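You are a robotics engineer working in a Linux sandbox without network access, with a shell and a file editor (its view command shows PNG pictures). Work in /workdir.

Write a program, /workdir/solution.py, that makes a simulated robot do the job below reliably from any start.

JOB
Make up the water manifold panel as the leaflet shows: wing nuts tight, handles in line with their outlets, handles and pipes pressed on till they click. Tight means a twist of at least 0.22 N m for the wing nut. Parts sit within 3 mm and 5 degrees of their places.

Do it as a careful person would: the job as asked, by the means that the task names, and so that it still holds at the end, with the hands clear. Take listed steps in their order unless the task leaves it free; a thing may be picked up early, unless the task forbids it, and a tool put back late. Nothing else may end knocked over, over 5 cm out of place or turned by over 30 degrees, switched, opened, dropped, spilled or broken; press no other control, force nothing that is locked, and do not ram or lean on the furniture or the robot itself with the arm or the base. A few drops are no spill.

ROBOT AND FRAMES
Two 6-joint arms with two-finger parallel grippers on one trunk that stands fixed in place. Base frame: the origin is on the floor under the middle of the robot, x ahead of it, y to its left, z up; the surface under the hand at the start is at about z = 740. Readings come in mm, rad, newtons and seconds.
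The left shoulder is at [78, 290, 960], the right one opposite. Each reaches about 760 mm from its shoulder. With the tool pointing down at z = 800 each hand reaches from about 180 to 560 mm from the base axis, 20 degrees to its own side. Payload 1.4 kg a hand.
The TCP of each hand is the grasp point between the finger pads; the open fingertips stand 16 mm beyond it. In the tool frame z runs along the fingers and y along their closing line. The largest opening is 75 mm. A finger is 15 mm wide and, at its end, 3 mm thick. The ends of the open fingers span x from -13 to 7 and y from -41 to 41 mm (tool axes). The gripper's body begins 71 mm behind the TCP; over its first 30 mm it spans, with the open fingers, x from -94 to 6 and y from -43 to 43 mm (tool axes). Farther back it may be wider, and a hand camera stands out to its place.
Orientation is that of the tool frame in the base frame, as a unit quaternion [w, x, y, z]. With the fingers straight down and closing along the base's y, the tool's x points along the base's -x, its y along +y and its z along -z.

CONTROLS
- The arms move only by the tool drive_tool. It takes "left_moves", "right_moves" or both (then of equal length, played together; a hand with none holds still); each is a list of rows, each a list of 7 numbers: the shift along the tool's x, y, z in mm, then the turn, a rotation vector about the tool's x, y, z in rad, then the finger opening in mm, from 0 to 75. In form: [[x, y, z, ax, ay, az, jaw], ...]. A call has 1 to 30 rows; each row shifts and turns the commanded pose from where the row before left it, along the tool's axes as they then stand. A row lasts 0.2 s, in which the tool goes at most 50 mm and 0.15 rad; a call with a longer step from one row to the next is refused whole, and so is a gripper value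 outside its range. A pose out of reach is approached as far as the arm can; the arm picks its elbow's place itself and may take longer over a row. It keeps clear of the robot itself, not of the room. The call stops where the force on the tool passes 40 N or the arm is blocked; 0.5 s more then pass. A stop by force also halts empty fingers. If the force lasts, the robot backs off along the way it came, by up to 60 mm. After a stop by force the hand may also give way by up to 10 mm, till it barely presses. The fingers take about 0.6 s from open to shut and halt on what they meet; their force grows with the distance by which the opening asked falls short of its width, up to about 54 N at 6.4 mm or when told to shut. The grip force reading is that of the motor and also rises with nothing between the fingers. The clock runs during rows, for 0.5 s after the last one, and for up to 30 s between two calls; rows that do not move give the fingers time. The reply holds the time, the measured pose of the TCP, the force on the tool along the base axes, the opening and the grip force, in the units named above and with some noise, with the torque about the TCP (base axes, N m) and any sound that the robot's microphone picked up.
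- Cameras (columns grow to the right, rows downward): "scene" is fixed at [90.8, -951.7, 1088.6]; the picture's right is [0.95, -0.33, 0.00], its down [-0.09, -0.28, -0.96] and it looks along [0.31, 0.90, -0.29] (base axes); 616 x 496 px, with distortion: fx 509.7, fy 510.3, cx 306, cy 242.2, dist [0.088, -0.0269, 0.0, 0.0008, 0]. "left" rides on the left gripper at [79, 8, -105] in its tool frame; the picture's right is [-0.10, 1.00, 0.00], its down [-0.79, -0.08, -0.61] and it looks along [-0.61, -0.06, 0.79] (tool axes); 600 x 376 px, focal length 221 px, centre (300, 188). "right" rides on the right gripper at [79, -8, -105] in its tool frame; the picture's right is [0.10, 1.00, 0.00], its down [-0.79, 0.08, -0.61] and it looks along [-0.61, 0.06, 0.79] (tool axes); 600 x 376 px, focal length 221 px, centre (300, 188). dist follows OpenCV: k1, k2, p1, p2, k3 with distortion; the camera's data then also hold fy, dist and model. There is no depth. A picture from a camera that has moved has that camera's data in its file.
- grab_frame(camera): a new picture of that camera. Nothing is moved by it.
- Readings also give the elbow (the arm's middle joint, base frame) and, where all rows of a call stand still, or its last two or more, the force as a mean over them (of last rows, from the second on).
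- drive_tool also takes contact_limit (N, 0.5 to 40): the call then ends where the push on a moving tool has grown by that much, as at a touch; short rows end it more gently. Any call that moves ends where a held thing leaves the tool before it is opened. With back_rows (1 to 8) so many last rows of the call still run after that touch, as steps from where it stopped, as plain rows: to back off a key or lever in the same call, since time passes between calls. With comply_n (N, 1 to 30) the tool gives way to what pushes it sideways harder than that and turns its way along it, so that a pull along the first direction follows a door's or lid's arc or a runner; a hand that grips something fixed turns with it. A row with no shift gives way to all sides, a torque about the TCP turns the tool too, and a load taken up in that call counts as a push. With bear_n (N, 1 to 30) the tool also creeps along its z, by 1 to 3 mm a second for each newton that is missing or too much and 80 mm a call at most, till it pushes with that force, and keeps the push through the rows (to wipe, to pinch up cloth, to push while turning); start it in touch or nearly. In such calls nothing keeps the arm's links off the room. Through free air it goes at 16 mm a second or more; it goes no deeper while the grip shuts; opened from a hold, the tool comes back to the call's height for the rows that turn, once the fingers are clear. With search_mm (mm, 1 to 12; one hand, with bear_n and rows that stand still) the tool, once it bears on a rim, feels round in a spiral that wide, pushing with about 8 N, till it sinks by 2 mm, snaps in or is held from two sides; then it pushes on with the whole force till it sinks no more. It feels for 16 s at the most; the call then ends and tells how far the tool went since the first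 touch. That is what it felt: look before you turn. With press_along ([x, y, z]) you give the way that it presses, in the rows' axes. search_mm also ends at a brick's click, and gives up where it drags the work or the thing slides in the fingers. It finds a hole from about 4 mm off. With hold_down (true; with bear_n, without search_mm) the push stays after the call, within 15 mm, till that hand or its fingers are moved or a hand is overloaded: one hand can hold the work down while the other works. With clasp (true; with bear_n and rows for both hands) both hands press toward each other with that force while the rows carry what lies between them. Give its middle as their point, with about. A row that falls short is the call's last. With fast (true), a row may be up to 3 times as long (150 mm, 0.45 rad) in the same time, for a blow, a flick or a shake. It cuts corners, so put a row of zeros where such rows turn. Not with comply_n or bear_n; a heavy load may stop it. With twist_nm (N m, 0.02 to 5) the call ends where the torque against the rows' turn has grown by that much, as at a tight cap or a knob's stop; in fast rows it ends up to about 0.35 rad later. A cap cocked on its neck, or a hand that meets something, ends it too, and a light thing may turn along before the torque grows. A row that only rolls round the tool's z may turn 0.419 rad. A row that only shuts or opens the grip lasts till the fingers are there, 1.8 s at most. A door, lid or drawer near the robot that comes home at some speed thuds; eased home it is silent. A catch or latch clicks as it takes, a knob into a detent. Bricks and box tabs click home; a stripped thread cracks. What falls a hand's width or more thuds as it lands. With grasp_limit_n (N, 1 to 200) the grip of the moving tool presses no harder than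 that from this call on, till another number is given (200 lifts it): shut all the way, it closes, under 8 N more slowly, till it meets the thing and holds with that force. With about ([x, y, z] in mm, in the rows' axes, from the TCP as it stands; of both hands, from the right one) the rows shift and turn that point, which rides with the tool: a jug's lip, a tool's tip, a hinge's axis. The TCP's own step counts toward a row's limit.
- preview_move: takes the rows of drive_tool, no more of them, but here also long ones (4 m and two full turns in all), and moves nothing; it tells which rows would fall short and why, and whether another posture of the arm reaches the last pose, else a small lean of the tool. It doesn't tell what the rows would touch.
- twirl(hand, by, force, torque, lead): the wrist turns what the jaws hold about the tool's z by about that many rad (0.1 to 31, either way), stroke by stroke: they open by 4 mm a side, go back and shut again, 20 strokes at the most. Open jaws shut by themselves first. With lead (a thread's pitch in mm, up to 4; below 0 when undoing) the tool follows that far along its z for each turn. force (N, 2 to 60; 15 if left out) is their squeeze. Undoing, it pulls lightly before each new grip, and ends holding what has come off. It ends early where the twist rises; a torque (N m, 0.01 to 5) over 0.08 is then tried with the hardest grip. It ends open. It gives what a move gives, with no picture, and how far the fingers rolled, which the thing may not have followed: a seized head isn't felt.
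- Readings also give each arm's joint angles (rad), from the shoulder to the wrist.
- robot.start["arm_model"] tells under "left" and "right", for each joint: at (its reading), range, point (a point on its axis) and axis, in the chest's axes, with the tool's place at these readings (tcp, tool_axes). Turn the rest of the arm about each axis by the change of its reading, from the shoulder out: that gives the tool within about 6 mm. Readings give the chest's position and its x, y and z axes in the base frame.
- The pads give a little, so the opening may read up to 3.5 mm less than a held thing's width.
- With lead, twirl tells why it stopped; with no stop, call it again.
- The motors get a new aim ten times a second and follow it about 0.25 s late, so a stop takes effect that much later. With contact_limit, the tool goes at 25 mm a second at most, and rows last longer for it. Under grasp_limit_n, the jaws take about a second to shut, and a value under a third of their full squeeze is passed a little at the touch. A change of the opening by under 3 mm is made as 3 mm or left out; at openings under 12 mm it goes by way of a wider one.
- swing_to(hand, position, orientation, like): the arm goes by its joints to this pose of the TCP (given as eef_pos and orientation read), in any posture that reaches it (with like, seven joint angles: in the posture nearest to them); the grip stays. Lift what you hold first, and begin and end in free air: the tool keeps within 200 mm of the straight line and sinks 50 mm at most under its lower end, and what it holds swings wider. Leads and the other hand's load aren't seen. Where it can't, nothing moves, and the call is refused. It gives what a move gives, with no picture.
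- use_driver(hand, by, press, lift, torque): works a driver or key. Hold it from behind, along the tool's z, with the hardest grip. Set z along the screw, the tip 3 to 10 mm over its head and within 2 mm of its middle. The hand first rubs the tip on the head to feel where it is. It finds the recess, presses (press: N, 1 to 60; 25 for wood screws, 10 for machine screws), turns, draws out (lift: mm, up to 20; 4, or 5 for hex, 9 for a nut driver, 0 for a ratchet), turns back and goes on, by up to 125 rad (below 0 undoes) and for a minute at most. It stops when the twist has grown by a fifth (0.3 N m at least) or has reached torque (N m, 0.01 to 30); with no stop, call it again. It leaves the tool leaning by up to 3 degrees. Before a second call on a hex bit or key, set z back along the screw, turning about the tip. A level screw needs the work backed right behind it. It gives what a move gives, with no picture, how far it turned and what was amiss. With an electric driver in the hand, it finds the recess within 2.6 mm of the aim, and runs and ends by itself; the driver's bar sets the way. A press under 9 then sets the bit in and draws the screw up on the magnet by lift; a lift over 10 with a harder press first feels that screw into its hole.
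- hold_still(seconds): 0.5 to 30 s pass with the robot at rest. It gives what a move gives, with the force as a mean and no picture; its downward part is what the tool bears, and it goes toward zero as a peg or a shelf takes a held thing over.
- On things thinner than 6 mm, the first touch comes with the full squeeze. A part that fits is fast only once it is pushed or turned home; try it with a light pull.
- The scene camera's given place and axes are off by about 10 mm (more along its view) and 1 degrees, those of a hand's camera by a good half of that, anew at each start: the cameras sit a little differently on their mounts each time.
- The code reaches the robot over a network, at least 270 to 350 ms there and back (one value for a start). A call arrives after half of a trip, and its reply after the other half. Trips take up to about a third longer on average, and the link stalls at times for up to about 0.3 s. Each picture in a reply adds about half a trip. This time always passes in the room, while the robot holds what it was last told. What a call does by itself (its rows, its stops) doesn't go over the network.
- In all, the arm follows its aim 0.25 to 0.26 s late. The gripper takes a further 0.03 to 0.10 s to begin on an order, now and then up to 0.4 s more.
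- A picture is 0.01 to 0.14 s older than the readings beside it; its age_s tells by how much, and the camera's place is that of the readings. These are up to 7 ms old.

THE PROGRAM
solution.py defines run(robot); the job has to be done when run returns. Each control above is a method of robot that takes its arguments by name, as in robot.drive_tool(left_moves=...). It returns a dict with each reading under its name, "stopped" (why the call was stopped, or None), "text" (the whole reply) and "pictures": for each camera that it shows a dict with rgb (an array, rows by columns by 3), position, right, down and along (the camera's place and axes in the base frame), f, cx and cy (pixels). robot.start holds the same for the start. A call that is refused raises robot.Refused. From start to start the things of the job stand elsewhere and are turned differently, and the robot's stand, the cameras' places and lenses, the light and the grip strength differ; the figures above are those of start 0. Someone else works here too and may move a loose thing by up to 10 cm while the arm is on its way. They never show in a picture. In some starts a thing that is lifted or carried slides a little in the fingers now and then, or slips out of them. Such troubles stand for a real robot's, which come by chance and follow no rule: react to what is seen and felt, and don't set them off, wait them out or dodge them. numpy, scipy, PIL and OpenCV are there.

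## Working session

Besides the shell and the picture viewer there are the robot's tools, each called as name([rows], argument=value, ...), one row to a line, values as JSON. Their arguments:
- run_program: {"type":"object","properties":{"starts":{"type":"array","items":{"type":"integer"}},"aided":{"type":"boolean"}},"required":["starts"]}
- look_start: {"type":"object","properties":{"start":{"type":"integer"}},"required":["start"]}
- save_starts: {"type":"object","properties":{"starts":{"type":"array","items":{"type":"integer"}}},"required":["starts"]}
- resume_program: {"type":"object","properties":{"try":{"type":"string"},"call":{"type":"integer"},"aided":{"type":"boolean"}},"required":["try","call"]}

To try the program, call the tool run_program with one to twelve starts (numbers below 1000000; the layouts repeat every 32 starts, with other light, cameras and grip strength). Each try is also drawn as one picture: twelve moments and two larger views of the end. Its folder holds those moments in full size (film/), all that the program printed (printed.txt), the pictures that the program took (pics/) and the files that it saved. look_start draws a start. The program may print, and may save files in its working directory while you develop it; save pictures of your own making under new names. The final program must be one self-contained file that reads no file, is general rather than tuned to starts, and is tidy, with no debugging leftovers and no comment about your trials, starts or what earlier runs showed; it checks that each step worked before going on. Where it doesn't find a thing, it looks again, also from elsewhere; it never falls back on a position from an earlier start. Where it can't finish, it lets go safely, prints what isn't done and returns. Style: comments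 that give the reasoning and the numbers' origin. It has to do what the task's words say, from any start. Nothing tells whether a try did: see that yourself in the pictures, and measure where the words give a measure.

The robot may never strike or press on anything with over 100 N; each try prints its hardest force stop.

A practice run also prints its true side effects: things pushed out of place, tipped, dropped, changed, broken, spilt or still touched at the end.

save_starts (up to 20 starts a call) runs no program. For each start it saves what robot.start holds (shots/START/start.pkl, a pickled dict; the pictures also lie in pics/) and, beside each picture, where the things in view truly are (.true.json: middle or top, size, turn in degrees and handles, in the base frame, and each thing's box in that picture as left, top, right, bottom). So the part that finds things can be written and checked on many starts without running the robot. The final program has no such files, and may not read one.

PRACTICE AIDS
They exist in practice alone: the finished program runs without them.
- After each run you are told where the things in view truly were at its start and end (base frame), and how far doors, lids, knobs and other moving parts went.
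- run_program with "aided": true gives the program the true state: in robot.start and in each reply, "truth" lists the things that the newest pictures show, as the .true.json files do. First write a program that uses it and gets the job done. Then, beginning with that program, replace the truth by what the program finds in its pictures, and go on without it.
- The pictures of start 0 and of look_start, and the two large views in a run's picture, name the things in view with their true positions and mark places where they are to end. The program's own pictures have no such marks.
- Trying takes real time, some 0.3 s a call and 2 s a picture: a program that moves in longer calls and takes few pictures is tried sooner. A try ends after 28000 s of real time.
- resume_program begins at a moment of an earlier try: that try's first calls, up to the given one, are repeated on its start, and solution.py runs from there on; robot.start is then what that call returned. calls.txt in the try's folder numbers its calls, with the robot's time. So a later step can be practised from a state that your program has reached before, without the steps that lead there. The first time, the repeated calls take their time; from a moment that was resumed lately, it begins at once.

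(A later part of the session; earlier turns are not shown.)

```bash
cd /workdir; cat src/plan.py
```

```text
# ---------------------------------------------------------------- grips and routes

X, Y, Z = np.eye(3)
NEVER = 1e3   # the cost of what cannot be done


def round_about(axis, first, angles):
    return [spin(axis, a) @ first for a in np.radians(angles)]


class Kind:
    """A sort of part: its shape, how it can lie, what turns leave it the same, and how it can be held.

    A pinch is a point of the part, the closing lines through it, its width there, how far
    beyond the TCP that point may lie, and a cost that grows as the hold gets less sure.
    grips[i, k] is the tool's pose in the part's axes: the i-th way to hold it, in its k-th like copy.
    least is the share of its edges that a search must match; grey parts match other things more easily."""
    CLEAR = 5   # mm between each open finger and the part

    def __init__(self, name, shape, rests, same, pinches, least=0.35, mass=0.0):
        self.name, self.shape, self.least, self.mass = name, shape, least, mass
        self.small = shape.radius < 30
        self.rests = [self.resting(spin(X, np.radians(a))) for a in rests]
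        self.same = np.array([pose(R, shape.middle * Z - R @ (shape.middle * Z)) for R in same])
        self.flip = pose(spin(X, np.pi), shape.middle - spin(X, np.pi) @ shape.middle)
        self.pattern = Pattern(shape)
        grips = []
        for point, lines, width, depths, cost in pinches:
            for y in lines:
                for z in round_about(y, unit(np.cross(y, np.cross(y, Z)) if abs(y[2]) < 0.9 else X), range(0, 360, 10)):
                    R = np.array([np.cross(y, z), y, z]).T
                    # The pad's middle lies 2 mm to the fingers' wide side; near their tips it holds less well.
                    grips += [(pose(R, point - R @ [-2 + max(d - 10, 0) / 2, 0, d]), width, d, cost + max(d - 6, 0) ** 2 / 40) for d in depths]
        T, width, depth, cost = map(np.array, zip(*grips))
        fits = shape.depth(carry(T, skin(width)), 1).max(1) < 0.8
        for way in (0, 8, 16, 28):
            fits[fits] = shape.depth(carry(backed(T[fits], way), skin(width[fits] + 2 * self.CLEAR)), 3).max(1) < -2
        self.grips, self.width, self.depth, self.cost = self.same @ T[fits, None], width[fits], depth[fits], cost[fits]
        self.opening = self.width + 2 * self.CLEAR

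    def resting(self, R):
        """The pose in which the part, turned so, touches a plane with its middle over the origin."""
        return pose(R, np.r_[-(R @ self.shape.middle)[:2], -(self.shape.corners @ R[2]).min()])


def manifold_kind(colour):
    side = 1 if colour == RED else -1
    # The middle branch lies under the centre of mass; the body offers room between the branches.
    pinches = [(np.array([side * x, 0, 0]), round_about(X, k * Y, range(-30, 31, 10)), 20.3, (8,), 0) for x in (33, 41) for k in (1, -1)]
    pinches += [(np.array([0, y, 0]), round_about(Y, k * X, range(-30, 31, 10)), 30.4, (8,), 0.6) for y in (25, -25) for k in (1, -1)]
    return Kind('hot manifold' if colour == RED else 'cold manifold', manifold_shape(colour), (0,), [np.eye(3)], pinches, 0.4, 0.3)


def bar_kind():
    pinches = [(np.array([x, 0, z]), [Y], 16, (8, 11, 12.5), abs(x) / 60) for x in (-45, -36, -26, 0, 26, 36, 45) for z in (3.5, 8.5)]
    pinches += [(np.array([x, 0, 6]), [Z], 12, (8, 11), abs(x) / 60) for x in (-42, -24, 0, 24, 42)]
    return Kind('clamp bar', bar_shape(), (0, 90), [spin(Z, a) @ spin(X, b) for a in (0, np.pi) for b in (0, np.pi)], pinches, 0.48)


def nut_kind():
    pinches = [(np.array([0, 0, 6.5]), [Y], 14.8, (8, 11), 0), (np.array([0, 0, 14.5]), [X], 37.6, (8, 10.5, 12.5), 0.3)]
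    return Kind('wing nut', nut_shape(), (0, 90), [np.eye(3), spin(Z, np.pi)], pinches, 0.53)


def handle_kind(colour):
    pinches = [(np.array([0, 0, 10]), [Y], 16, (7, 10, 12), 0), (np.array([0, 0, 10]), [X], 39.6, (7, 10, 12), 0.1),
               (np.array([0, 0, 8.5]), [Z, -Z], 17, (10,), 0.1)]
    return Kind('red handle' if colour == RED else 'blue handle', handle_shape(colour), (0, 87, 180),
                [np.eye(3), spin(Z, np.pi)], pinches)


def pipe_kind(colour):
    pinches = [(np.array([0, 0, 72]), [X], 16, (0, 9), 0)]
    same = [spin(Z, a) @ spin(X, b) for a in np.radians(range(0, 360, 15)) for b in (0, np.pi)]
    return Kind('red pipe' if colour == RED else 'blue pipe', pipe_shape(colour), (0, 90), same, pinches, 0.42)


def lean_of(T):
    return np.arccos(np.clip(-T[..., 2, 2], -1, 1))


def pose_costs(arm, relief, T, opening, rise):
    """What it costs to have the open hand at each of these poses, and to get to and from them."""
    shape, opening, T = T.shape[:-2], np.broadcast_to(opening, T.shape[:-2]).ravel(), T.reshape(-1, 4, 4)
    lean, cost = lean_of(T), np.full(len(T), 2 * NEVER)
    # The gripper's body meets the bench at a lean of about 55 degrees; only higher up can it lean more.
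    ok = np.nonzero(lean < np.minimum(0.95 + (T[:, 2, 3] - BOARD_Z).clip(0) / 150, 1.5))[0]
    room, slack = np.full((2, len(T)), 9.)
    for way in (lambda T: T, lambda T: backed(T, 35), lambda T: moved(T, rise * UP)):
        room[ok] = np.minimum(room[ok], arm.reaches(way(T[ok]), relief))
        ok = ok[room[ok] > 0.04]
    for way in (0, 14, 35):
        slack[ok] = np.minimum(slack[ok], relief.slack(backed(T[ok], way), opening[ok]))
        cost[ok] = NEVER + 0.55 - slack[ok]   # tells a search how near it has come
        ok = ok[slack[ok] > 0.55]
    blind = relief.hides((backed(T[ok], 15) @ arm.lens)[:, :3, 3], T[ok, :3, 3], 45, 2)
    # A closing line that slopes shoves the part with its lower finger.
    cost[ok] = (lean[ok] / 0.6) ** 2 + 1.2 / slack[ok] ** 2 + 0.08 / room[ok] + 3 * T[ok, 2, 1] ** 2 + 2 * blind
    return cost.reshape(shape)


def picks(arm, relief, bare, part):
    """For each way to hold the part: the cost and the pose of the best pick where it lies.

    bare is the relief without the part: on it, the jaws must be free to shut. In a tight place
    the hand may stand somewhat askew or aside, as the shutting jaws square the part."""
    kind = part.kind
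    way, copy = np.nonzero(arm.room(part.T @ kind.grips) > -0.3)
    way, copy = (index[lean_of(part.T @ kind.grips[way, copy]) < 1.6] for index in (way, copy))
    small = min(25 / kind.shape.radius, 1)
    usual = np.array([0.22, 0.07, 0.3 * small, 4, 3, 3, 4])   # turns, shifts and the gap beside each finger
    off, tried = np.zeros((len(way), 7)), []
    for turn in range(4):
        pinch = pose(None, [-2, 0, 10])
        T = part.T @ kind.grips[way, copy] @ pinch @ poses(rot(off[:, :3]), off[:, 3:6]) @ inv(pinch)
        opening = np.minimum(kind.width[way] + 2 * (kind.CLEAR + off[:, 6]), 75)
        cost = pose_costs(arm, relief, T, opening, 30) + ((off / usual) ** 2).sum(1)
        for share in (0, 0.5):
            ok = np.nonzero(cost < NEVER)[0]
            cost[ok] += NEVER * (bare.slack(T[ok], kind.width[way[ok]] * (1 - share) + opening[ok] * share) < 0.2)
        tried.append((way, cost, T))
        if not len(way) or cost.min() < 2 and not turn:
            break
        parents = np.repeat(np.argsort(cost)[:250], 14)
        way, copy = way[parents], copy[parents]
        off = (off[parents] + DICE.normal(size=(len(way), 7)) * usual * 0.7 ** (turn + 1)).clip(-1.8 * usual, 1.8 * usual)
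        off[:, 5] = np.maximum(off[:, 5], np.minimum(kind.depth[way] - 13, 0))   # the pads must still cover it
    way, cost, T = map(np.concatenate, zip(*tried))
    best = [(2 * NEVER, None)] * len(kind.grips)
    for i in np.argsort(-cost):
        best[way[i]] = cost[i], T[i]
    return best


def eased(places, grips, kind):
    """The poses in which to let a part go so that it settles at these places.

    A small part rights itself from about 40 degrees, so up to 18 of a strong lean are saved."""
    T = places @ grips
    tilt = (lean_of(T) - 0.45).clip(0, 0.31) * kind.small
    R = rot(unit(np.cross(UP, T[..., :3, 2]) + 1e-9).reshape(-1, 3) * tilt.reshape(-1, 1)).reshape(T.shape[:-2] + (3, 3))
    middle = carry(places, kind.shape.middle[None])[..., 0, :]
    return poses(R, middle - np.einsum('...ij,...j->...i', R, middle) + (0.5 + 9 * tilt[..., None]) * UP) @ places


def resting_places(kind, spots):
    """The part in each way that it can lie, at each of these spots, turned in steps of 30 degrees."""
    return np.array([pose(spin(UP, a), spot) @ rest for spot in spots for rest in kind.rests for a in np.radians(range(0, 360, 30))])


class Route:
    """The cheapest way of a part to one of its goals, set down and gripped anew as often as needed."""
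    REGRIP = 4   # what one more stop on the way costs

    def __init__(self, part, picks, reliefs, goals, goal_costs, spots):
        kind, self.part, self.reliefs = part.kind, part, reliefs
        self.picks = picks
        self.places = {arm: np.broadcast_to(goals[:, None, None], (len(goals),) + kind.grips.shape) for arm in reliefs}
        self.then = {arm: goal_costs(arm, reliefs[arm], goals[:, None, None] @ kind.grips, kind.opening[:, None]) for arm in reliefs}
        self.goals = len(goals)
        self._choose()
        if self.cost > 2 * self.REGRIP and len(spots):
            self._add_stops(resting_places(kind, spots)[:, None, None])
            self._choose()

    def _costs(self, arm, T):
        return pose_costs(arm, self.reliefs[arm], T, self.part.kind.opening[:, None], 30)

    def _add_stops(self, stops):
        kind, arms = self.part.kind, list(self.reliefs)
        drops = eased(stops, kind.grips, kind)
        up = np.array([self._costs(arm, stops @ kind.grips).min(2) + kind.cost for arm in arms])
        down = np.array([self._costs(arm, drops @ kind.grips) + self.REGRIP for arm in arms])
        onward = np.array([self.then[arm].min((0, 2)) for arm in arms])
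        for _ in range(4):
            value = (up + onward[:, None]).min((0, 2))
            onward = np.minimum(onward, (down.min(3) + value[:, None]).min(1))
        self.stops = stops[:, 0, 0]
        for arm, costs in zip(arms, down):
            self.places[arm] = np.concatenate([self.places[arm], drops])
            self.then[arm] = np.concatenate([self.then[arm], costs + value[:, None, None]])

    def _choose(self):
        kind = self.part.kind
        totals = {arm: [pick[0] for pick in self.picks[arm]] + kind.cost + self.then[arm].min((0, 2)) for arm in self.reliefs}
        self.arm = arm = min(totals, key=lambda arm: totals[arm].min())
        self.way, self.cost = totals[arm].argmin(), totals[arm].min()
        then = self.then[arm][:, self.way]
        place, copy = np.unravel_index(then.argmin(), then.shape)
        if self.cost >= NEVER:
            return
        self.pick = inv(self.part.T) @ self.picks[arm][self.way][1]
        # Of the like copies of the grip, one is the pick's as the part lies, and one suits the next place.
        self.grip = min(kind.grips[self.way], key=lambda G: np.dot(apart(G, self.pick), (1, 100)))
        self.hold = kind.grips[self.way, copy]
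        self.goal = place if place < self.goals else None
        self.target = self.places[arm][place, self.way, copy]
        self.settled = self.target if place < self.goals else self.stops[place - self.goals]
```

```bash
cd /workdir; cat src/work.py
```

```text
# ---------------------------------------------------------------- looking

class Part(Thing):
    def __init__(self, world, kind):
        super().__init__(world, kind.name, kind.shape)
        self.kind, self.seat = kind, None   # the seat is set once it is fitted
        self.width = self.home = None       # as and where it was last gripped
        self.colour = kind.shape.stuff[0]
        self.tight, self.stalls = False, 0  # of a nut: how many strokes in a row the twist has ended

    @property
    def middle(self):
        return carry(self.T, self.shape.middle[None])[0]

    def doubt(self, yaw, tilt, level, height):
        """The covariance of its pose when it may have turned about its middle and shifted."""
        A = adjoint(pose(None, self.shape.middle))
        return A @ spread(self.T[2, :3], yaw, tilt, level, height) @ A.T

    def lay(self, T, carrier, *doubt):
        self.put(T, 0, carrier)
        self.loosen(self.doubt(*doubt))
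        self.misses = 0


class Lookout:
    """The robot with all that it knows about the work, and how it comes to know it."""
    SURE, LOST = 0.55, 0.36   # a thing's share of matched edges: it is surely there; it is not
    HIGH = MAT_Z + 125        # the fingers keep above this till all tall things are found

    def __init__(self, robot):
        self.robot, self.world = robot, World()
        self.surveyed = self.troubled = False
        self.arms = left, right = [Arm(self.world, robot, hand) for hand in ('left', 'right')]
        left.other, right.other = right, left
        for arm in self.arms:   # its own fingers tell how each camera sits
            view = View(arm, robot.start['pictures'][arm.hand])
            arm.set(view.q)
            self.world.fit(view, [arm.fingers], 3, 32)
        self.panel, self.tray = Thing(self.world, 'panel', panel_shape()), Thing(self.world, 'tray', tray_shape())
        self.leaflet = Ghost(leaflet_shape(), pose(None, [190, 0, BENCH_Z - MAT_Z]), self.tray)   # till seen: right behind it

        def several(kind, count):
            return [Part(self.world, kind) for _ in range(count)]

        self.manifolds = {colour: several(manifold_kind(colour), 1) for colour in (RED, BLUE)}
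        self.pipes = {colour: several(pipe_kind(colour), 3) for colour in (RED, BLUE)}
        self.handles = {colour: several(handle_kind(colour), 3) for colour in (RED, BLUE)}
        self.bars, self.nuts = several(bar_kind(), 2), several(nut_kind(), 2)
        self.parts = [m for m in self.world.members if isinstance(m, Part)]
        Thing(self.world, 'stand', stand_shape(), 0, rough=True).local = np.eye(4)
        self.blank = self.world.save()

    def standing(self, but=()):
        """All that has been found and is not in a hand."""
        return [t for t in self.world.things() if not isinstance(t.carrier, Arm) and t not in but]

    def loose(self):
        return [part for part in self.parts if part.seat is None and part.local is not None]

    def relief(self, posts=(), but=(), more=()):
        return Relief(self.standing(but) + [self.leaflet] * (self.tray.local is not None) + list(more), posts)

    def nearest(self, point):
        return min(self.arms, key=lambda arm: np.linalg.norm(point - arm.chain.point[0]))

    def look(self, arm, watch=None, doubt=(0.08, 0.05, 2.5, 1), turns=(0,)):
        """Takes a picture and fits all that is known to it; the watched part may have moved, and turned by one of these angles."""
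        world, view = self.world, arm.picture()
        things = self.standing() + [arm.fingers] + [arm.held] * (arm.held is not None)
        ground = [self.panel, self.tray] + [part for part in self.parts if part.seat is not None]
        before, fits = world.save(), []
        # Where the picture and the model disagree, the arm's play has flipped or the panel was shoved.
        for play, shove in ((0, 0), (4, 0), (1, 5)):
            world.restore(before)
            arm.loosen(play)
            self.panel.loosen(spread(Z, shove / 200, 0, shove, 0))
            view.report = world.fit(view, things)
            share = view.share(*ground)
            fits.append((self.SURE if share is None else share - 0.05 * len(fits), view.report, world.save()))
            if fits[-1][0] >= self.SURE:
                break
        share, view.report, after = max(fits, key=lambda fit: fit[0])
        world.restore(after if share > self.LOST else before)
        if arm.held is not None:   # it may have slid along the pads or turned between them
            A = adjoint(inv(arm.held.local) @ pose(None, [0, 0, 8]))
            play, good = ([0.01, 0.05, 0.01, 2.5, 0.3, 2.5], 0.5) if arm.held.kind.small else ([0.04, 0.2, 0.06, 3.5, 0.4, 3.5], 0.76)
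            self._refit(view, arm.held, A @ np.diag(np.square(play)) @ A.T, good=good)
        if watch is not None:
            self._refit(view, watch, watch.doubt(*doubt), turns)
        for thing in self.parts + [self.panel]:
            share = view.share(thing)
            if share is not None:
                thing.misses = 0 if share > self.SURE else thing.misses + (share < self.LOST)
        world.even_out(view)
        view.anchor(self.panel if self.tray.local is None else self.tray)
        return view

    def _refit(self, view, part, cov, turns=(0,), good=0.76):
        """Fits a part that matches poorly again, with more freedom, and keeps that if it is clearly better."""
        if view.share(part) is None:
            return
        (first, length), saved = view.report[part], self.world.save()
        best = saved
        for turn in turns:
            if view.share(part) < good:   # at its true pose a part mostly matches better than this
                self.world.restore(saved)
                part.local = part.local @ pose(spin(Z, turn))
                part.loosen(cov)
                share, seen = self.world.fit(view, [part], 3).get(part, (0, 0))
                if share > max(first + 0.1, view.share(part)) and seen > max(0.7 * length, 25):
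                    view.report[part], best = (share, seen), self.world.save()
        self.world.restore(best)

    def viewpoint(self, arm, target, relief, distance, low, unlike=()):
        """A near pose from which the hand's camera sees the point freely and from a new side."""
        count = 3000
        azimuth, lean, roll, u, v, far = DICE.uniform([-np.pi, 0, -np.pi, -0.3, -0.5, distance[0]],
                                                      [np.pi, 0.75, np.pi, 0.3, -0.25, distance[1]], (count, 6)).T
        R = tool(azimuth, lean, roll)
        seen = carry(arm.lens, unit(np.c_[u, v, np.ones(count)]) * far[:, None])
        T = poses(R, target - np.einsum('nij,nj->ni', R, seen))
        T = T[T[:, 2, 3] > low + 16]
        T = T[arm.reaches(T, relief) > 0.1]
        eyes = (T @ arm.lens)[:, :3, 3]
        sights = unit(eyes - target)
        cost = np.linalg.norm((arm.chain.ik(T)[0] - arm.q) * [1, 1, 1, 0.5, 0.5, 0.3], axis=1) + 6 * (0.75 - sights[:, 2]).clip(0)
        for sight in unlike:
            cost += 6 * (0.65 - np.linalg.norm(sights - sight, axis=1)).clip(0)
        best = np.argsort(cost)[:300]
        best = best[(arm.clearance(T[best], relief) > arm.CLEAR) & ~relief.hides(eyes[best], target)]
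        return T[best[0]] if len(best) else None

    def park(self, arm):
        if abs(arm.q - arm.rest).max() > 0.2:
            arm.go(arm.true(arm.rest), self.relief(), 0)

    def visit(self, arm, target, distance, low, unlike=()):
        """Takes the camera to where it sees the point, from farther off if need be; tells whether it could."""
        self.park(arm.other)
        relief = self.relief(arm.other.column)
        for more in (0, 70, 160):
            T = self.viewpoint(arm, target, relief, np.add(distance, more), low, [unit(v.camera[:3, 3] - target) for v in unlike])
            if T is not None and arm.way_to(arm.reading(T), relief) is not None:
                arm.go(T, relief)
                return True
        return False

    def inspect(self, target, above, count=2, **how):
        """Looks closely at a point from so many sides, with the fingers at least so far above it."""
        arm, views = self.nearest(target), []
        for _ in range(count):
            if self.visit(arm, target, (165, 200), target[2] + above, views):
                views.append(self.look(arm, **how))
        return views

    def find_panel(self, arm, fresh):
        """Finds the panel by its two strips and looks at it till the arm's errors are known."""
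        self.park(arm.other)
        good, tried = [], []
        for turn in range(16):
            if fresh:   # from about 300 mm out the camera sees the bench up to the leaflet; the arm pans till the strips show
                azimuth = -arm.side * (0.65, 1.0, 0.3, 1.3, 0)[turn % 5]
                p = arm.chain.point[0] + spin(UP, azimuth) @ [(330, 270, 360, 300)[turn // 5], 0, 0]
                arm.go(pose(tool(azimuth, 0.05), [p[0], p[1], MAT_Z + 240]), self.relief(arm.other.column))
            elif not self.visit(arm, self.panel.T[:3, 3], (260, 330) if good else (320, 380), self.HIGH, tried[-3:]):
                continue
            view, saved = arm.picture(), self.world.save()
            strips = find_strips(view)
            if strips and fresh:
                hot, cold = strips
                self.panel.put(pose(spin(UP, np.arctan2(*(hot - cold)[1::-1])), (hot + cold) / 2 - 4 * UP), spread(Z, 0.2, 0.001, 40, 0.1))
            if strips and len(good) < 2:
                pin(self.world, view, self.panel, [[108.2, 0, 4], [-108.2, 0, 4]], strips, 4)
            if strips or good:
                view.report = self.world.fit(view, [self.panel, arm.fingers], 3)
            if (view.share(self.panel) or 0) > 0.5:
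                fresh = False
                self.world.even_out(view)
                good.append(view)
            else:
                self.world.restore(saved)
            if not fresh:
                view.anchor(self.panel)
                tried.append(view)
            if len(good) == 4:
                return
        raise Trouble('the %s camera does not find the panel' % arm.hand)

    def track_panel(self, view):
        """Fits the panel and all that is on it from random places within the 10 cm by which it may have been moved."""
        things = [thing for thing in self.standing() if self.panel in (thing, thing.carrier)]
        self.world.fit(view, [self.tray, view.limb.fingers])
        T, saved = self.panel.T, self.world.save()
        best = self.SURE, saved
        for k in range(60):
            shift = spin(UP, 2.4 * k) @ X * 16 * k ** 0.5   # a sunflower's spiral covers the ground evenly
            self.world.restore(saved)
            self.panel.put(moved(T @ pose(spin(Z, DICE.normal() * min(k / 50, 0.1))), shift), spread(Z, 0.12, 0.002, 16, 0.2))
            view.report = self.world.fit(view, [self.panel], 3, 34)
            if (view.share(self.panel) or 0) > self.LOST:
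                view.report = self.world.fit(view, things + [self.tray])
                best = max(best, (view.share(*things) or 0, self.world.save()), key=lambda fit: fit[0])
            if best[0] > 0.7:
                break
        self.world.restore(best[1])
        return best[0] > self.SURE

    def find_panel_again(self):
        arm, views = self.nearest(self.panel.T[:3, 3]), []
        for _ in range(4):
            if self.visit(arm, self.panel.T[:3, 3], (300, 360), self.HIGH + 40, views):
                views.append(arm.picture())
                found = self.track_panel(views[-1])
                views[-1].anchor(self.tray)
                if found:
                    self.panel.misses = 0
                    return self.inspect(self.panel.T[:3, 3], 130)
        raise Trouble('I do not find the panel again')

    def find_tray(self, arm):
        """The panel lies about in the tray's middle; the mat's rim tells where exactly."""
        T = moved(self.panel.T, (MAT_Z - BOARD_Z) * UP)
        for turn in range(6):
            guess = pose(self.panel.T[:3, :3] @ spin(Z, np.pi * (self.panel.T[0, 0] < 0)), T[:3, 3])
            if self.visit(arm, carry(guess, np.array([[-40 + 15 * turn, arm.side * 230, 0]]))[0], (290, 350), self.HIGH):
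                view, saved = arm.picture(), self.world.save()
                self.world.fit(view, [self.panel, arm.fingers])
                self.tray.put(guess, spread(Z, 0.06, 0.001, 15 + 10 * turn, 0.3))
                view.report = self.world.fit(view, [self.tray, self.panel], 4, 50)
                if (view.share(self.tray) or 0) > 0.55:
                    return
                self.world.restore(saved)
        raise Trouble('I do not find the tray')

    def find_leaflet(self, views):
        """The leaflet's foot is where the bench's wood ends behind the tray."""
        grid = np.mgrid[190:300:3, -150:151:10, 0:1][..., 0].transpose(1, 2, 0) + (BENCH_Z - MAT_Z) * UP
        wood = clues(views, self.standing(), WOOD, carry(self.tray.T, grid)).mean(1)
        self.leaflet.local[0, 3] = grid[np.argmax(wood <= 0.5 * wood.max()), 0, 0] - 3

    def recognise(self, part, views, point, reach):
        """How well the pictures show such a part near the point, its pose there, and whether it leans."""
        search = Search(views, part.kind, point, reach, self.standing([part]))
        if not search.patches:
            return 0, None, False
        T, leans = search.lying(Relief(self.standing([part])))
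        return search.share(T) * (0.93 if leans else 1), T, leans

    def accept(self, part, share, T, leans):
        if share > part.kind.least:
            part.lay(T, self.tray, 0.05, 0.1 if leans else 0.015, 1.5, 1.5 if leans else 0.4)
            part.misses = 2 * (leans or share < part.kind.least + 0.08)   # then it wants a closer look
        return share > part.kind.least

    def hunches(self, kind, views, count):
        """The places that most likely hold an unknown part of this kind."""
        places = np.mgrid[-230:250:4, -520:521:4, 0:1][..., 0].transpose(1, 2, 0)
        grid = carry(self.tray.T, places)
        grid[..., 2] = Relief(self.standing()).top(grid) + min(kind.shape.radius / 3, 20 if kind.mass else 8)
        density = clues(views, self.standing(), kind.pattern.own, grid)
        density[(places[..., 0] > self.leaflet.local[0, 3] - 10) & (abs(places[..., 1]) < 260)] = 0
        density[(abs(places[..., :2]) > [165, 400]).any(2)] *= 0.6   # the room beyond the bench shows there too
        density = cv2.GaussianBlur(density, (0, 0), kind.shape.radius / 11)
        peaks = (density == cv2.dilate(density, np.ones((int(kind.shape.radius / 4) * 2 + 1,) * 2))) & (density > 0.03)
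        return grid[peaks][np.argsort(-density[peaks])[:count]]

    def pick_out(self, parts, views):
        """Finds in these pictures those of the parts that are still missing."""
        self.find_pipes(views)
        for kind in dict.fromkeys(part.kind for part in parts if part.local is None):
            missing, found = [part for part in parts if part.kind is kind and part.local is None], []
            for point in self.hunches(kind, views, 2 * len(missing) + 3):
                found.append(self.recognise(missing[0], views, point, 8 + kind.shape.radius / 3))
                if sum(share > kind.least + 0.1 for share, _, _ in found) == len(missing):
                    break
            for share, T, leans in sorted(found, key=lambda find: -find[0]):
                taken = [part.middle for part in self.parts if part.local is not None]
                if missing and share and all(np.linalg.norm(carry(T, kind.shape.middle[None]) - p) > 14 for p in taken):
                    if self.accept(missing[0], share, T, leans):
                        missing.pop(0)

    def find_pipes(self, views):
        """Which colour of pipe stands in each of the tray's blocks, if any."""
        for x, y in [(x, side * y) for x, y in RACK for side in (1, -1)]:
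            T = self.tray.T @ pose(None, [x, y, 0])
            axis = carry(T, np.outer(np.arange(26, 80, 4), UP))
            shares = {colour: clues(views, [self.panel, self.tray], colour, axis).mean() for colour in self.pipes}
            colour = max(shares, key=shares.get)
            missing = [pipe for pipe in self.pipes[colour] if pipe.local is None]
            if missing and shares[colour] > 0.4 and all(np.linalg.norm(part.middle - axis[5]) > 20 for part in self.loose()):
                missing[0].lay(T, self.tray, 0.01, 0.015, 1, 0.3)

    def stations(self, arm):
        """Points that together show one arm's half of the tray and of the bench round it."""
        places = (150, 60), (30, 240), (90, 370), (-110, 360), (-130, 220), (-150, 70)
        return carry(self.tray.T, np.array([(x, arm.side * y, 0) for x, y in places]))

    def survey(self):
        """Calibrates each arm on the panel and looks over its half of the tray."""
        views = []
        if self.troubled:   # begin afresh, with the other arm
            self.world.restore(self.blank)
            self.arms.reverse()
        for arm in self.arms:
            arm.jaw = 0.0   # shut fingers hide least
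            self.find_panel(arm, self.panel.local is None)
            if self.tray.local is None:
                self.find_tray(arm)
            own = []
            for point in self.stations(arm):
                if self.visit(arm, point, (235, 280), self.HIGH, own[-1:]):
                    own.append(self.look(arm))
            views += own
        self.find_leaflet(views)
        self.pick_out(self.parts, views)
        self.surveyed = True

    def confirm(self, part, point):
        """Looks closely for the part at a point; it stays an obstacle there while the hand is near."""
        views = self.inspect(point, 30 + part.shape.radius / 2)
        part.local = None
        self.find_pipes(views)
        if part.local is None:
            self.accept(part, *self.recognise(part, views, point, 8 + part.shape.radius / 4))
        part.misses = 0
        return views

    def locate(self, part):
        """Finds a part anew: where I last had it, then round that place, then all over the bench."""
        last, views = self.panel.T[:3, 3], []
        if part.local is not None:
            last, views = part.middle, self.confirm(part, part.middle)
        ring = list(np.append(last[:2], MAT_Z) + spin(UP, np.arange(4) * np.pi / 2) @ [70, 0, 0]) * bool(views)
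        corners = carry(self.tray.T, np.array([(x, y, 0) for x in (-150, 0, 150) for y in (-400, -170, 170, 400)]))
        rest = sorted([*corners, *self.stations(self.arms[0]), *self.stations(self.arms[1])], key=lambda p: np.linalg.norm(p - last))
        for point in ring + rest:
            if part.local is None and views:
                self.pick_out([part], views[-4:])
                if part.local is not None:
                    views += self.confirm(part, part.middle)
            if part.local is not None:
                return
            arm = self.nearest(point)
            if self.visit(arm, point, (210, 260), self.HIGH - 20, views[-1:]):
                views.append(self.look(arm))
        raise Trouble('I do not find a %s' % part.name)

    def review(self, wanted):
        """Finds the wanted part if it is missing, and every loose one that is not where I thought."""
        if self.panel.misses >= 2:
            self.find_panel_again()
        for part in [part for part in self.loose() if part.misses >= 2 and part is not wanted]:
            with suppress(Trouble):   # it is sought again when its turn comes
                self.locate(part)
        if wanted.local is None or wanted.misses >= 2:
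            self.locate(wanted)
```

```bash
cd /workdir; cat src/hands.py
```

```text
# ---------------------------------------------------------------- handling

class Hands(Lookout):
    """Takes parts up, turns them by setting them down, and offers them to their seats."""

    def spots(self, part):
        """Free places on the mat to set a part down: one handy for each arm, and one that both reach."""
        relief = self.relief(but=[part])
        level = (abs(relief.height - self.tray.T[2, 3]) < 3).astype('u1')
        p = carry(self.tray.T, np.mgrid[-150:151:10, -380:381:10, 0:1].reshape(3, -1).T)
        free = cv2.distanceTransform(level, cv2.DIST_L2, 3).ravel()[relief.cells(p)] - part.shape.radius
        far = np.array([np.linalg.norm((p - arm.chain.point[0])[:, :2], axis=1) for arm in self.arms])
        spots = []
        for awkward in (*abs(far - 360), far.max(0) - 400):   # 360 mm out, the hand can lean every way
            cost = awkward / 100 + 20 / free.clip(0.01)
            if free.max() > 3 and all(np.linalg.norm(p[cost.argmin()] - spot) > 40 for spot in spots):
                spots.append(p[cost.argmin()])
        return spots

    def route(self, part, goals, rise, extra=0):
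        """Plans the part's way to one of these poses, from which the hand must be able to rise so far."""
        def goal_costs(arm, relief, T, opening):
            costs = pose_costs(arm, relief, T, opening, rise) + np.reshape(extra, (-1, 1, 1))
            # The part may sit a few degrees off in the fingers, and the camera aims it best from above.
            ok = costs < NEVER
            sight = unit(T[ok, :3, :3] @ arm.lens[:3, 3])
            costs[ok] += 25 * (0.15 - arm.room(T[ok])).clip(0) + 4 * (0.6 - sight[:, 2]).clip(0)
            return costs

        reliefs = {arm: self.relief(arm.other.parked, [part]) for arm in self.arms}
        options = {arm: picks(arm, self.relief(arm.other.parked), reliefs[arm], part) for arm in self.arms}
        route = Route(part, options, reliefs, goals, goal_costs, self.spots(part))
        if route.cost >= NEVER:
            part.misses = 2
            raise Trouble('I find no way to grip the %s and put it in place' % part.name)
        return route

    def roomy(self, T, part, width):
        """The opening that keeps the fingers best clear of a part and of its neighbours, with nothing else between them."""
        relief, openings = self.relief(), np.minimum(width + np.arange(6, 25, 2), 75)
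        slack = np.min([relief.slack(np.array([backed(T, way)] * len(openings)), openings) for way in (0, 7, 14, 25)], 0)
        swept = np.minimum.accumulate(self.relief(but=[part]).slack(np.array([T] * len(openings)), openings))
        return openings[(np.minimum(slack, swept).clip(None, 2) - abs(openings - width - 16) / 100).argmax()]

    def expect(self, thing, view):
        share = view.share(thing)
        if share is not None and share < self.LOST:
            thing.misses = 2
            raise Trouble('the %s is not where I thought' % thing.name)
        return view

    def take(self, route):
        part, arm, planned = route.part, route.arm, route.part.T
        width = part.kind.width[route.way]
        self.park(arm.other)
        arm.jaw = self.roomy(part.T @ route.pick, part, width)
        arm.go(backed(part.T @ route.pick, 35), self.relief(arm.other.column))
        part.loosen(part.doubt(0.02, 0.01, 0.7, 0.3))
        for back, shake in (17, 3), (0, 2):
            self.expect(part, self.look(arm, part))
            if np.dot(apart(part.T, planned), (1, part.shape.radius)) > 8:
                raise Trouble('the %s lies otherwise than I planned for' % part.name)
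            arm.settle(backed(part.T @ route.pick, back), shake)
        # The jaws centre the part and square a long one to their pads; a small one they square in part only.
        off, askew = inv(arm.T) @ part.T @ route.grip, 0.5 * part.kind.small
        step = np.r_[rotvec(off[:3, :3]), off[:3, 3]] * [askew, 1, askew, 1, 0, 1]
        arm.grip(0)
        if not -4 < arm.opening - width < 2:   # the pads give by up to 3.5 mm
            part.misses = 2
            raise Trouble('the grip on the %s reads %.1f mm' % (part.name, arm.opening))
        A, part.home = adjoint(route.hold), inv(self.tray.T) @ part.T @ route.grip @ inv(route.hold)
        doubt = np.r_[[0.015 if part.kind.small else 0.025] * 3, 0.7, 0.4, 0.7] + abs(step) * [1, 0, 1, 0, 0, 0]
        part.put(arm.T @ nudge(step) @ inv(route.hold), A @ np.diag(doubt ** 2) @ A.T, arm)
        part.loosen(part.doubt(0.06, 0, 0, 0))   # the finger that comes first may turn it where it lies
        part.width = width
        arm.hold(part)
        arm.line(moved(arm.T, 34 * UP), 8, 2)   # the pipes stand 20 mm deep in their blocks
        self.expect(part, self.look(arm))

    def over(self, arm, place, height):
        """The tool's pose that has the held part so high over a place."""
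        T = moved(place @ inv(arm.held.local), height * UP)
        if arm.room(T) < -0.03:
            raise Trouble('the %s has turned in the fingers too far to be put in place' % arm.held.name)
        return T

    def let_go(self, arm, place, carrier, *doubt):
        """Opens, backs off and looks how the part has come to lie; it should be about at that place."""
        part = arm.held
        arm.relax()
        part.lay(place, carrier, *doubt)
        arm.hold(None)
        arm.grip(self.roomy(arm.T, part, part.width))
        arm.loosen(1)
        arm.line(backed(arm.T, 35), 9, 3)
        self.expect(part, self.look(arm, part))

    def set_down(self, arm, target, settled):
        """Puts the held part down; both poses are in the tray's axes."""
        arm.go(self.over(arm, self.tray.T @ target, 22), self.relief(arm.other.column))
        self.expect(arm.held, self.look(arm))
        arm.settle(self.over(arm, self.tray.T @ target, 0), 1.7)
        self.let_go(arm, self.tray.T @ settled, self.tray, 0.1, 0.02, 2.5, 0.5)

    def bring(self, part, seats, rise):
        """Gets the part into a hand that can put it on one of these seats; returns that arm and seat."""
        for _ in range(6):
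            self.review(part)
            route = self.route(part, self.panel.T @ np.array(seats), rise)
            stop = inv(self.tray.T) @ [route.target, route.settled]
            self.take(route)
            if route.goal is not None:
                return route.arm, seats[route.goal]
            self.set_down(route.arm, *stop)
        raise Trouble('the %s does not stay as I set it down' % part.name)

    def miss(self, part, seat):
        """How far a part is from its seat: its shift in the panel's axes, its tilt and its turn in degrees."""
        off = inv(self.panel.T @ seat) @ part.T
        turn = np.degrees([np.arccos(min(off[2, 2], 1)), np.arctan2(off[1, 0], off[0, 0])])
        return seat[:3, :3] @ off[:3, 3], *turn

    def offer(self, arm, seat, mouth):
        """Holds the part in line with its seat, 5 mm over the height at which they would first touch."""
        arm.go(self.over(arm, self.panel.T @ seat, mouth + 24), self.relief(arm.other.column))
        self.expect(self.panel, self.expect(arm.held, self.look(arm)))
        arm.settle(self.over(arm, self.panel.T @ seat, mouth + 11))
        self.expect(arm.held, self.look(arm))
        for _ in range(3):
            arm.line_up(self.over(arm, self.panel.T @ seat, mouth + 5))
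            self.expect(arm.held, self.look(arm))
            shift, tilt, turn = self.miss(arm.held, seat)
            if np.linalg.norm(shift[:2]) < 1.5 and max(tilt, abs(turn)) < 2:
                break

    def lower(self, arm, place, goal, step, most, shake):
        """Lowers the held part till it is so high over a place, or clicks, and tells whether it got there.

        Each time that it stalls, it is pushed by a step harder, up to the most, in N."""
        def height():
            return (arm.held.T - place)[2, 3]

        push, advance = 0, 7
        while height() > goal and 'snap' not in arm.sounds:
            wanted = max(height() - advance, goal - 2)
            arm.bear(push)
            arm.settle(self.over(arm, place, wanted), shake)
            if height() - wanted > 0.4 * advance:
                spare = min(most - push, 35 - arm.force)   # at 40 N the robot would back off and take the part along
                if spare < 2:
                    break
                push += min(step, spare)
            advance = 1.5 if push else 4
        return height() <= goal

    def enter(self, arm, seat, mouth, depth):
        """Lowers the part with a light tremor till a picture shows it sunk so deep past the mouth.

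        Where it stays on the rim it is lifted, looked at, and tried a little to another side."""
        part, arm.sounds = arm.held, ''
        for peck in range(12):
            place = moved(self.panel.T @ seat, spin(UP, 2.4 * peck) @ X * 0.65 * np.sqrt(max(peck - 1, 0)))
            if peck:
                arm.line_up(self.over(arm, place, mouth + 4))
            sunk = self.lower(arm, place, mouth - depth, 3, 6, 1.6)
            arm.relax()
            if 'snap' in arm.sounds:
                return
            if sunk:   # or the hand has sunk alone, as the part gave way in the fingers
                arm.loosen(1)
                self.expect(part, self.look(arm))
                shift, tilt, _ = self.miss(part, seat)
                if np.linalg.norm(shift[:2]) < 5 and mouth - shift[2] > depth - 1.5 and tilt < 12:   # beside it would be 8 mm
                    return
            arm.settle(self.over(arm, self.panel.T @ seat, mouth + 6), 1.6)
            arm.loosen(1)
            self.expect(part, self.look(arm))
        raise Trouble('the %s does not go onto its seat' % part.name)

    def recover(self):
        """Gets the hands clear and empty after a step has gone wrong."""
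        for arm in self.arms:
            part = arm.held
            if part is not None and arm.opening < 0.6 * part.width - 2:
                arm.hold(None)
                part.lay(moved(part.T, (self.relief().top(part.middle) + 8 - part.middle[2]) * UP), self.tray, 0.1, 0.1, 2, 2)
                part.misses = 2
            arm.relax()
            arm.loosen(2)
            if arm.clearance(arm.T[None], self.relief())[0] < arm.CLEAR:
                if arm.held is None and arm.jaw == 0:
                    arm.grip(arm.opening + 12)
                arm.line(backed(arm.T, 35) if arm.held is None else moved(arm.T, 35 * UP), 8, 3)
        if self.surveyed and self.panel.misses >= 2:
            self.find_panel_again()
        for arm in self.arms:
            if arm.held is not None:
                self.put_away(arm)

    def put_away(self, arm):
        """Sets the held part down on a free spot or where it lay, feeling for the touch, as I may be wrong about how it is held."""
        part, relief = arm.held, self.relief(arm.other.column)
        places = (resting_places(part.kind, self.spots(part)).reshape(-1, 1, 4, 4) @ part.kind.same).reshape(-1, 4, 4)
        places = np.array([*places, self.tray.T @ part.home])
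        T = eased(places, inv(part.local), part.kind) @ inv(part.local)
        best = (pose_costs(arm, relief, T, part.width + 10, 32) + 9 * (np.arange(len(T)) == len(T) - 1)).argmin()
        arm.go(moved(T[best], 32 * UP), relief)
        arm.settle(moved(T[best], 20 * UP))
        arm.line(moved(T[best], -2 * UP), 3, contact_limit=7)
        with suppress(Trouble):
            self.let_go(arm, places[best], self.tray, 0.1, 0.05, 2.5, 1)
        part.misses = 2
```

```bash
cd /workdir; cat src/job.py
```

```text
# ---------------------------------------------------------------- the job

def seat_at(x, y, z):
    return pose(None, [x, y, z])


class Job(Hands):
    """The leaflet's steps. A part counts as fitted, and gets its seat, only once a picture shows it there."""
    SIDE = {RED: 1, BLUE: -1}   # each manifold's outlets rest on the strip of its colour
    THREAD_Z = 58               # a nut slips this low over the stud's plain tip, by the pictures
    SNUG_Z = BAR_Z + 12.8       # and meets the bar here
    NUT_CLEAR = 50              # the opening that leaves 6 mm beside the wings' tips
    TWIST = 0.58                # N m as read: the job's 0.22, up to 0.15 of the wrist's friction, and 0.2 to be sure

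    def free(self, seats, part):
        """Those of the seats on which no other part of its kind is."""
        taken = [carry(inv(self.panel.T), other.middle[None])[0] for other in self.parts
                 if other.kind is part.kind and other is not part and other.local is not None]
        return [seat for seat in seats if all(np.linalg.norm((seat[:3, 3] - p)[:2]) > 15 for p in taken)]

    def check(self, part, seat, shift, height, tilt, turn):
        """Demands that the part lies within these limits of its seat; a doubt is settled from two more sides."""
        for last in False, True:
            off, *angles = self.miss(part, seat)
            if np.linalg.norm(off[:2]) < shift and abs(off[2]) < height and (np.abs(angles) < (tilt, turn)).all() and not part.misses:
                part.seat = seat
                return
            if not last:
                part.loosen(part.doubt(0.03, 0.03, 1, 1))
                self.inspect(part.middle, 30 + part.shape.radius / 2, watch=part)
        raise Trouble('the %s is not right on its seat' % part.name)

    def set_aside(self, part):
        places = resting_places(part.kind, self.spots(part))
        route = self.route(part, moved(places, 0.5 * UP), 30, 3 * (places[:, 2, 2] < 0.9))
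        stop = inv(self.tray.T) @ [route.target, route.settled]
        self.take(route)
        self.set_down(route.arm, *stop)

    def clear_way(self):
        """Moves small parts aside that lie on the panel, or that no hand could reach once it is built up."""
        built = [Ghost(self.manifolds[colour][0].shape, seat_at(side * SEAT_X, 0, SEAT_Z), self.panel) for colour, side in self.SIDE.items()]
        built += [Ghost(self.nuts[0].shape, seat_at(0, y, self.THREAD_Z), self.panel) for y in (STUD_Y, -STUD_Y)]
        manifolds = self.manifolds[RED] + self.manifolds[BLUE]

        def pick_cost(part, but=(), more=()):
            return min(cost for arm in self.arms for cost, _ in picks(
                arm, self.relief(arm.other.parked, but, more), self.relief(arm.other.parked, [part, *but], more), part))

        for part in self.loose():
            outside = (abs(carry(inv(self.panel.T), part.middle[None])[0, :2]) - [130, 135]).max()
            if part not in manifolds and outside < 80:
                self.review(part)
                now = pick_cost(part)
                if now < NEVER and (outside < 0 or pick_cost(part, manifolds, built) > now + 3):
                    self.set_aside(part)

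    def fit_manifold(self, part):
        self.clear_way()
        # 8 mm over its seat the round body is still 2 mm clear of the saddles' posts.
        arm, seat = self.bring(part, [seat_at(self.SIDE[part.colour] * SEAT_X, 0, SEAT_Z)], 40)
        self.offer(arm, seat, 8)
        self.enter(arm, seat, 8, 6.8)
        self.let_go(arm, self.panel.T @ seat, self.panel, 0.01, 0.015, 1, 1)
        self.check(part, seat, 2.3, 1.2, 1.8, 2)

    def fit_bar(self, part):
        mouth = STUD_TOP - BAR_Z
        arm, seat = self.bring(part, self.free([seat_at(0, y, BAR_Z) for y in (STUD_Y, -STUD_Y)], part), mouth + 24)
        self.offer(arm, seat, mouth)
        self.enter(arm, seat, mouth, 7.5)
        # Its hole has 1 mm of play. It keeps inward till it is below the fence's top, 7.5 mm
        # up, then outward to pass the manifolds' collars, which stand 3.9 mm above the seat.
        for height, outward in (4.5, -1.5), (-1.5, 2.5):
            place = self.panel.T @ moved(seat, outward * np.sign(seat[1, 3]) * Y)
            arm.settle(self.over(arm, place, height), 1.3)
        self.let_go(arm, self.panel.T @ seat, self.panel, 0.02, 0.04, 0.7, 1.2)
        self.check(part, seat, 2, 1.3, 2.3, 4)

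    def start_nut(self, part):
        mouth = STUD_TOP - self.THREAD_Z
        studs = self.free([seat_at(0, y, self.THREAD_Z) for y in (STUD_Y, -STUD_Y)], part)
        arm, seat = self.bring(part, [stud @ pose(spin(Z, a)) for stud in studs for a in np.radians(range(0, 180, 15))], mouth + 24)
        self.offer(arm, seat, mouth)
        self.enter(arm, seat, mouth, 4.3)
        self.let_go(arm, self.panel.T @ seat, self.panel, 0.15, 0.03, 0.5, 1.2)
        self.check(part, seat, 2, 4, 10, 180)

    def on_stud(self, nut, turn=0):
        """The nut's pose, set true on its stud and turned clockwise so far along the thread of 1 mm pitch."""
        L = inv(self.panel.T) @ nut.T
        return self.panel.T @ pose(spin(Z, np.arctan2(L[1, 0], L[0, 0]) - turn), [*nut.seat[:2, 3], L[2, 3] - turn / 2 / np.pi])

    def to_go(self, nut):
        return (inv(self.panel.T) @ nut.T)[2, 3] - self.SNUG_Z

    def plan_stroke(self, nut, snug):
        """The arm, the grip and the turns of the longest stroke about the stud, leaning if it is far."""
        turns, kind, plans = np.arange(25) * 0.135, nut.kind, []
        T = np.array([self.on_stud(nut, turn) for turn in turns])[:, None, None] @ kind.grips
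        for arm in self.arms:
            costs = pose_costs(arm, self.relief(arm.other.parked, [nut]), T, self.NUT_CLEAR, 20).reshape(len(turns), -1)
            able = np.cumprod(costs < NEVER, 0)
            count = able.sum(0)
            worth = turns[1] * count - 0.3 * (costs * able).sum(0) / count.clip(1) - 0.1 * np.repeat(kind.depth - 8, len(kind.same))
            # Under a strong twist the pads slip off the wings' tips, while on the hub the wings catch them.
            worth -= 0.6 * snug * np.repeat(kind.width > 30, len(kind.same)) + 0.3 * (arm is not self.nearest(nut.middle))
            worth -= NEVER * (count < 4)
            k = worth.argmax()
            plans.append((worth[k], arm, k // len(kind.same), kind.grips.reshape(-1, 4, 4)[k], turns[1:count[k]]))
        worth, *plan = max(plans, key=lambda plan: plan[0])
        if worth < -NEVER / 2:
            raise Trouble('no hand can turn the wing nut')
        return plan

    def stroke(self, nut, snug):
        """Turns the nut by one stroke; tells whether the twist ended it.

        The robot's stop only notices a twist that grows, so near the end I turn by 0.3 rad
        or so at a time, which adds about 0.15 N m, and read the twist myself."""
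        for _ in range(3):   # the nut may have lagged behind the last stroke
            arm, way, grip, turns = self.plan_stroke(nut, snug)
            planned = self.on_stud(nut)
            self.park(arm.other)
            arm.jaw = self.NUT_CLEAR
            arm.go(backed(planned @ grip, 20), self.relief(arm.other.column))
            self.expect(nut, self.look(arm, nut, (0.3, 0.02, 0.5, 1), (0, 0.6, -0.6, 1.2, -1.2, 1.6)))
            if apart(self.on_stud(nut), planned)[1] < 0.2:
                break
        else:
            raise Trouble('I am not sure how the wing nut stands')
        arm.settle(self.on_stud(nut) @ grip, 2.5)
        arm.grip(0)
        if not -4 < arm.opening - nut.kind.width[way] < 2:
            raise Trouble('the grip on the wing nut reads %.1f mm' % arm.opening)
        start, hold = arm.T, inv(self.on_stud(nut)) @ arm.T
        curve, twist, stopped = [self.on_stud(nut, turn) @ hold for turn in turns], 0, None
        while curve and twist < self.TWIST and not stopped:
            count = len(curve) if not snug else 3 if twist < 0.3 else 2
            stopped, curve = arm.follow(curve[:count], twist_nm=self.TWIST if snug else 0.45), curve[count:]
            twist = arm.reply[arm.hand + '_ft_torque'][2]
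        turned = (0.5 - rotvec(arm.T[:3, :3] @ start[:3, :3].T)[2]) % (2 * np.pi) - 0.5
        nut.lay(self.on_stud(nut, turned), self.panel, 0.1, 0.01, 0.3, 0.4)
        self.panel.loosen(spread(Z, 0.004, 0, 0.7, 0))
        arm.relax()
        arm.grip(self.NUT_CLEAR)
        arm.loosen(1)
        arm.line(backed(arm.T, 28), 9)
        return twist >= self.TWIST or 'torque' in str(stopped)

    def tighten(self, nut):
        """It is tight when it bears the full twist and lies on the bar."""
        for _ in range(45):
            if nut.stalls == 3:   # each further one would add to the strain on the thread
                raise Trouble('the wing nut jams above the bar')
            snug = nut.stalls > 0 or self.to_go(nut) < 1.8   # a stroke goes 0.5 mm, and I see its height to about 1
            nut.stalls = nut.stalls + 1 if self.stroke(nut, snug) else 0
            if snug and nut.stalls and self.to_go(nut) < 0.5 + nut.stalls:
                nut.tight = True
                return
        raise Trouble('the wing nut does not get tight')

    def fit_nut(self, nut):
        if nut.seat is not None and nut.misses >= 2:
            seat, nut.seat = nut.seat, None
            self.locate(nut)
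            self.check(nut, seat, 2, 8, 10, 180)
        if nut.seat is None:
            self.start_nut(nut)
        self.tighten(nut)

    def start_on(self, part, x, z, mouth):
        """Sets a part loosely on a branch of the manifold of its colour."""
        seats = [seat_at(self.SIDE[part.colour] * (SEAT_X + x), y, SEAT_Z + z) for y in BRANCHES]
        arm, seat = self.bring(part, self.free(seats, part), mouth + 24)
        self.offer(arm, seat, mouth)
        self.enter(arm, seat, mouth, 3.5)
        return arm, seat

    def press_home(self, arm, seat):
        """Presses the held part straight down till it clicks. Then it is fast: a pull would take the panel along."""
        part = arm.held
        self.lower(arm, self.panel.T @ seat, -8, 7, 45, 0)
        self.panel.loosen(spread(Z, 0.004, 0, 0.7, 0))
        if 'snap' in arm.sounds:
            part.seat = seat
        self.let_go(arm, self.panel.T @ seat, self.panel, 0.08, 0.015, 0.5, 1.2)
        if part.seat is None:
            raise Trouble('the %s has not clicked' % part.name)

    def fit_handle(self, part):
        """Once clicked it can't be turned, so it is pressed only when it is seen in line."""
        stem = STEM_X, STEM_FOOT, STEM_TOP - STEM_FOOT
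        arm, seat = self.start_on(part, *stem)
        if lean_of(arm.T) > 0.8 and 'snap' not in arm.sounds:   # the stem keeps it upright for a steeper grip
            self.let_go(arm, self.panel.T @ moved(seat, 2 * UP), self.panel, 0.15, 0.03, 0.7, 1.5)
            arm, seat = self.start_on(part, *stem)
        for _ in range(5):
            shift, _, turn = self.miss(part, seat)
            if abs(turn) < 1.4 or 'snap' in arm.sounds:
                return self.press_home(arm, seat)
            arm.settle(self.over(arm, self.panel.T @ seat, shift[2]), 1.6)
            arm.loosen(1)
            self.expect(part, self.look(arm))
        raise Trouble('the %s does not come into line' % part.name)

    def fit_pipe(self, part):
        self.press_home(*self.start_on(part, SOCKET_X, SOCKET_TOP - SOCKET_DEPTH, SOCKET_DEPTH))

    def to_do(self):
        """The first of the leaflet's steps that is not done, and the parts that it still lacks."""
        if not self.surveyed:
            return lambda _: self.survey(), [self.tray]
        far, near = (RED, BLUE) if self.panel.T[0, 0] > 0 else (BLUE, RED)   # in this order, so as not to reach over
        steps = ((self.fit_manifold, self.manifolds[far] + self.manifolds[near]), (self.fit_bar, self.bars), (self.fit_nut, self.nuts),
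                 (self.fit_handle, self.handles[far] + self.handles[near]), (self.fit_pipe, self.pipes[far] + self.pipes[near]))
        for step, parts in steps:
            parts = [part for part in parts if part.seat is None or part in self.nuts and not part.tight]
            if parts:
                return step, parts
        return None, []

    def attempt(self, step, *args):
        """Tells whether the step worked; it begins by clearing up if the one before did not."""
        try:
            if self.troubled:
                self.recover()
            step(*args)
            self.troubled = False
        except (Trouble, self.robot.Refused) as trouble:
            print('Trouble:', trouble)
            self.troubled = True
        return not self.troubled

    def build(self):
        """Works till all is done, or till the parts of a step have given trouble ten times each."""
        troubles = Counter()
        while True:
            step, parts = self.to_do()
            part = min(parts, key=lambda part: troubles[part], default=None)   # taking another first may free it
            if part is None or troubles[part] == 10:
                break
            troubles[part] += not self.attempt(step, part)
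        for _ in range(4):
            if all(self.attempt(self.park, arm) for arm in self.arms):
                break


def run(robot):
    job = Job(robot)
    job.build()
    undone = Counter(part.name + ' not fitted' for part in job.parts if part.seat is None)
    undone += Counter('wing nut not tight' for nut in job.nuts if not nut.tight)
    print('Not done: ' + ', '.join('%d x %s' % (n, what) for what, n in undone.items()) if undone else 'The panel is made up.')
```

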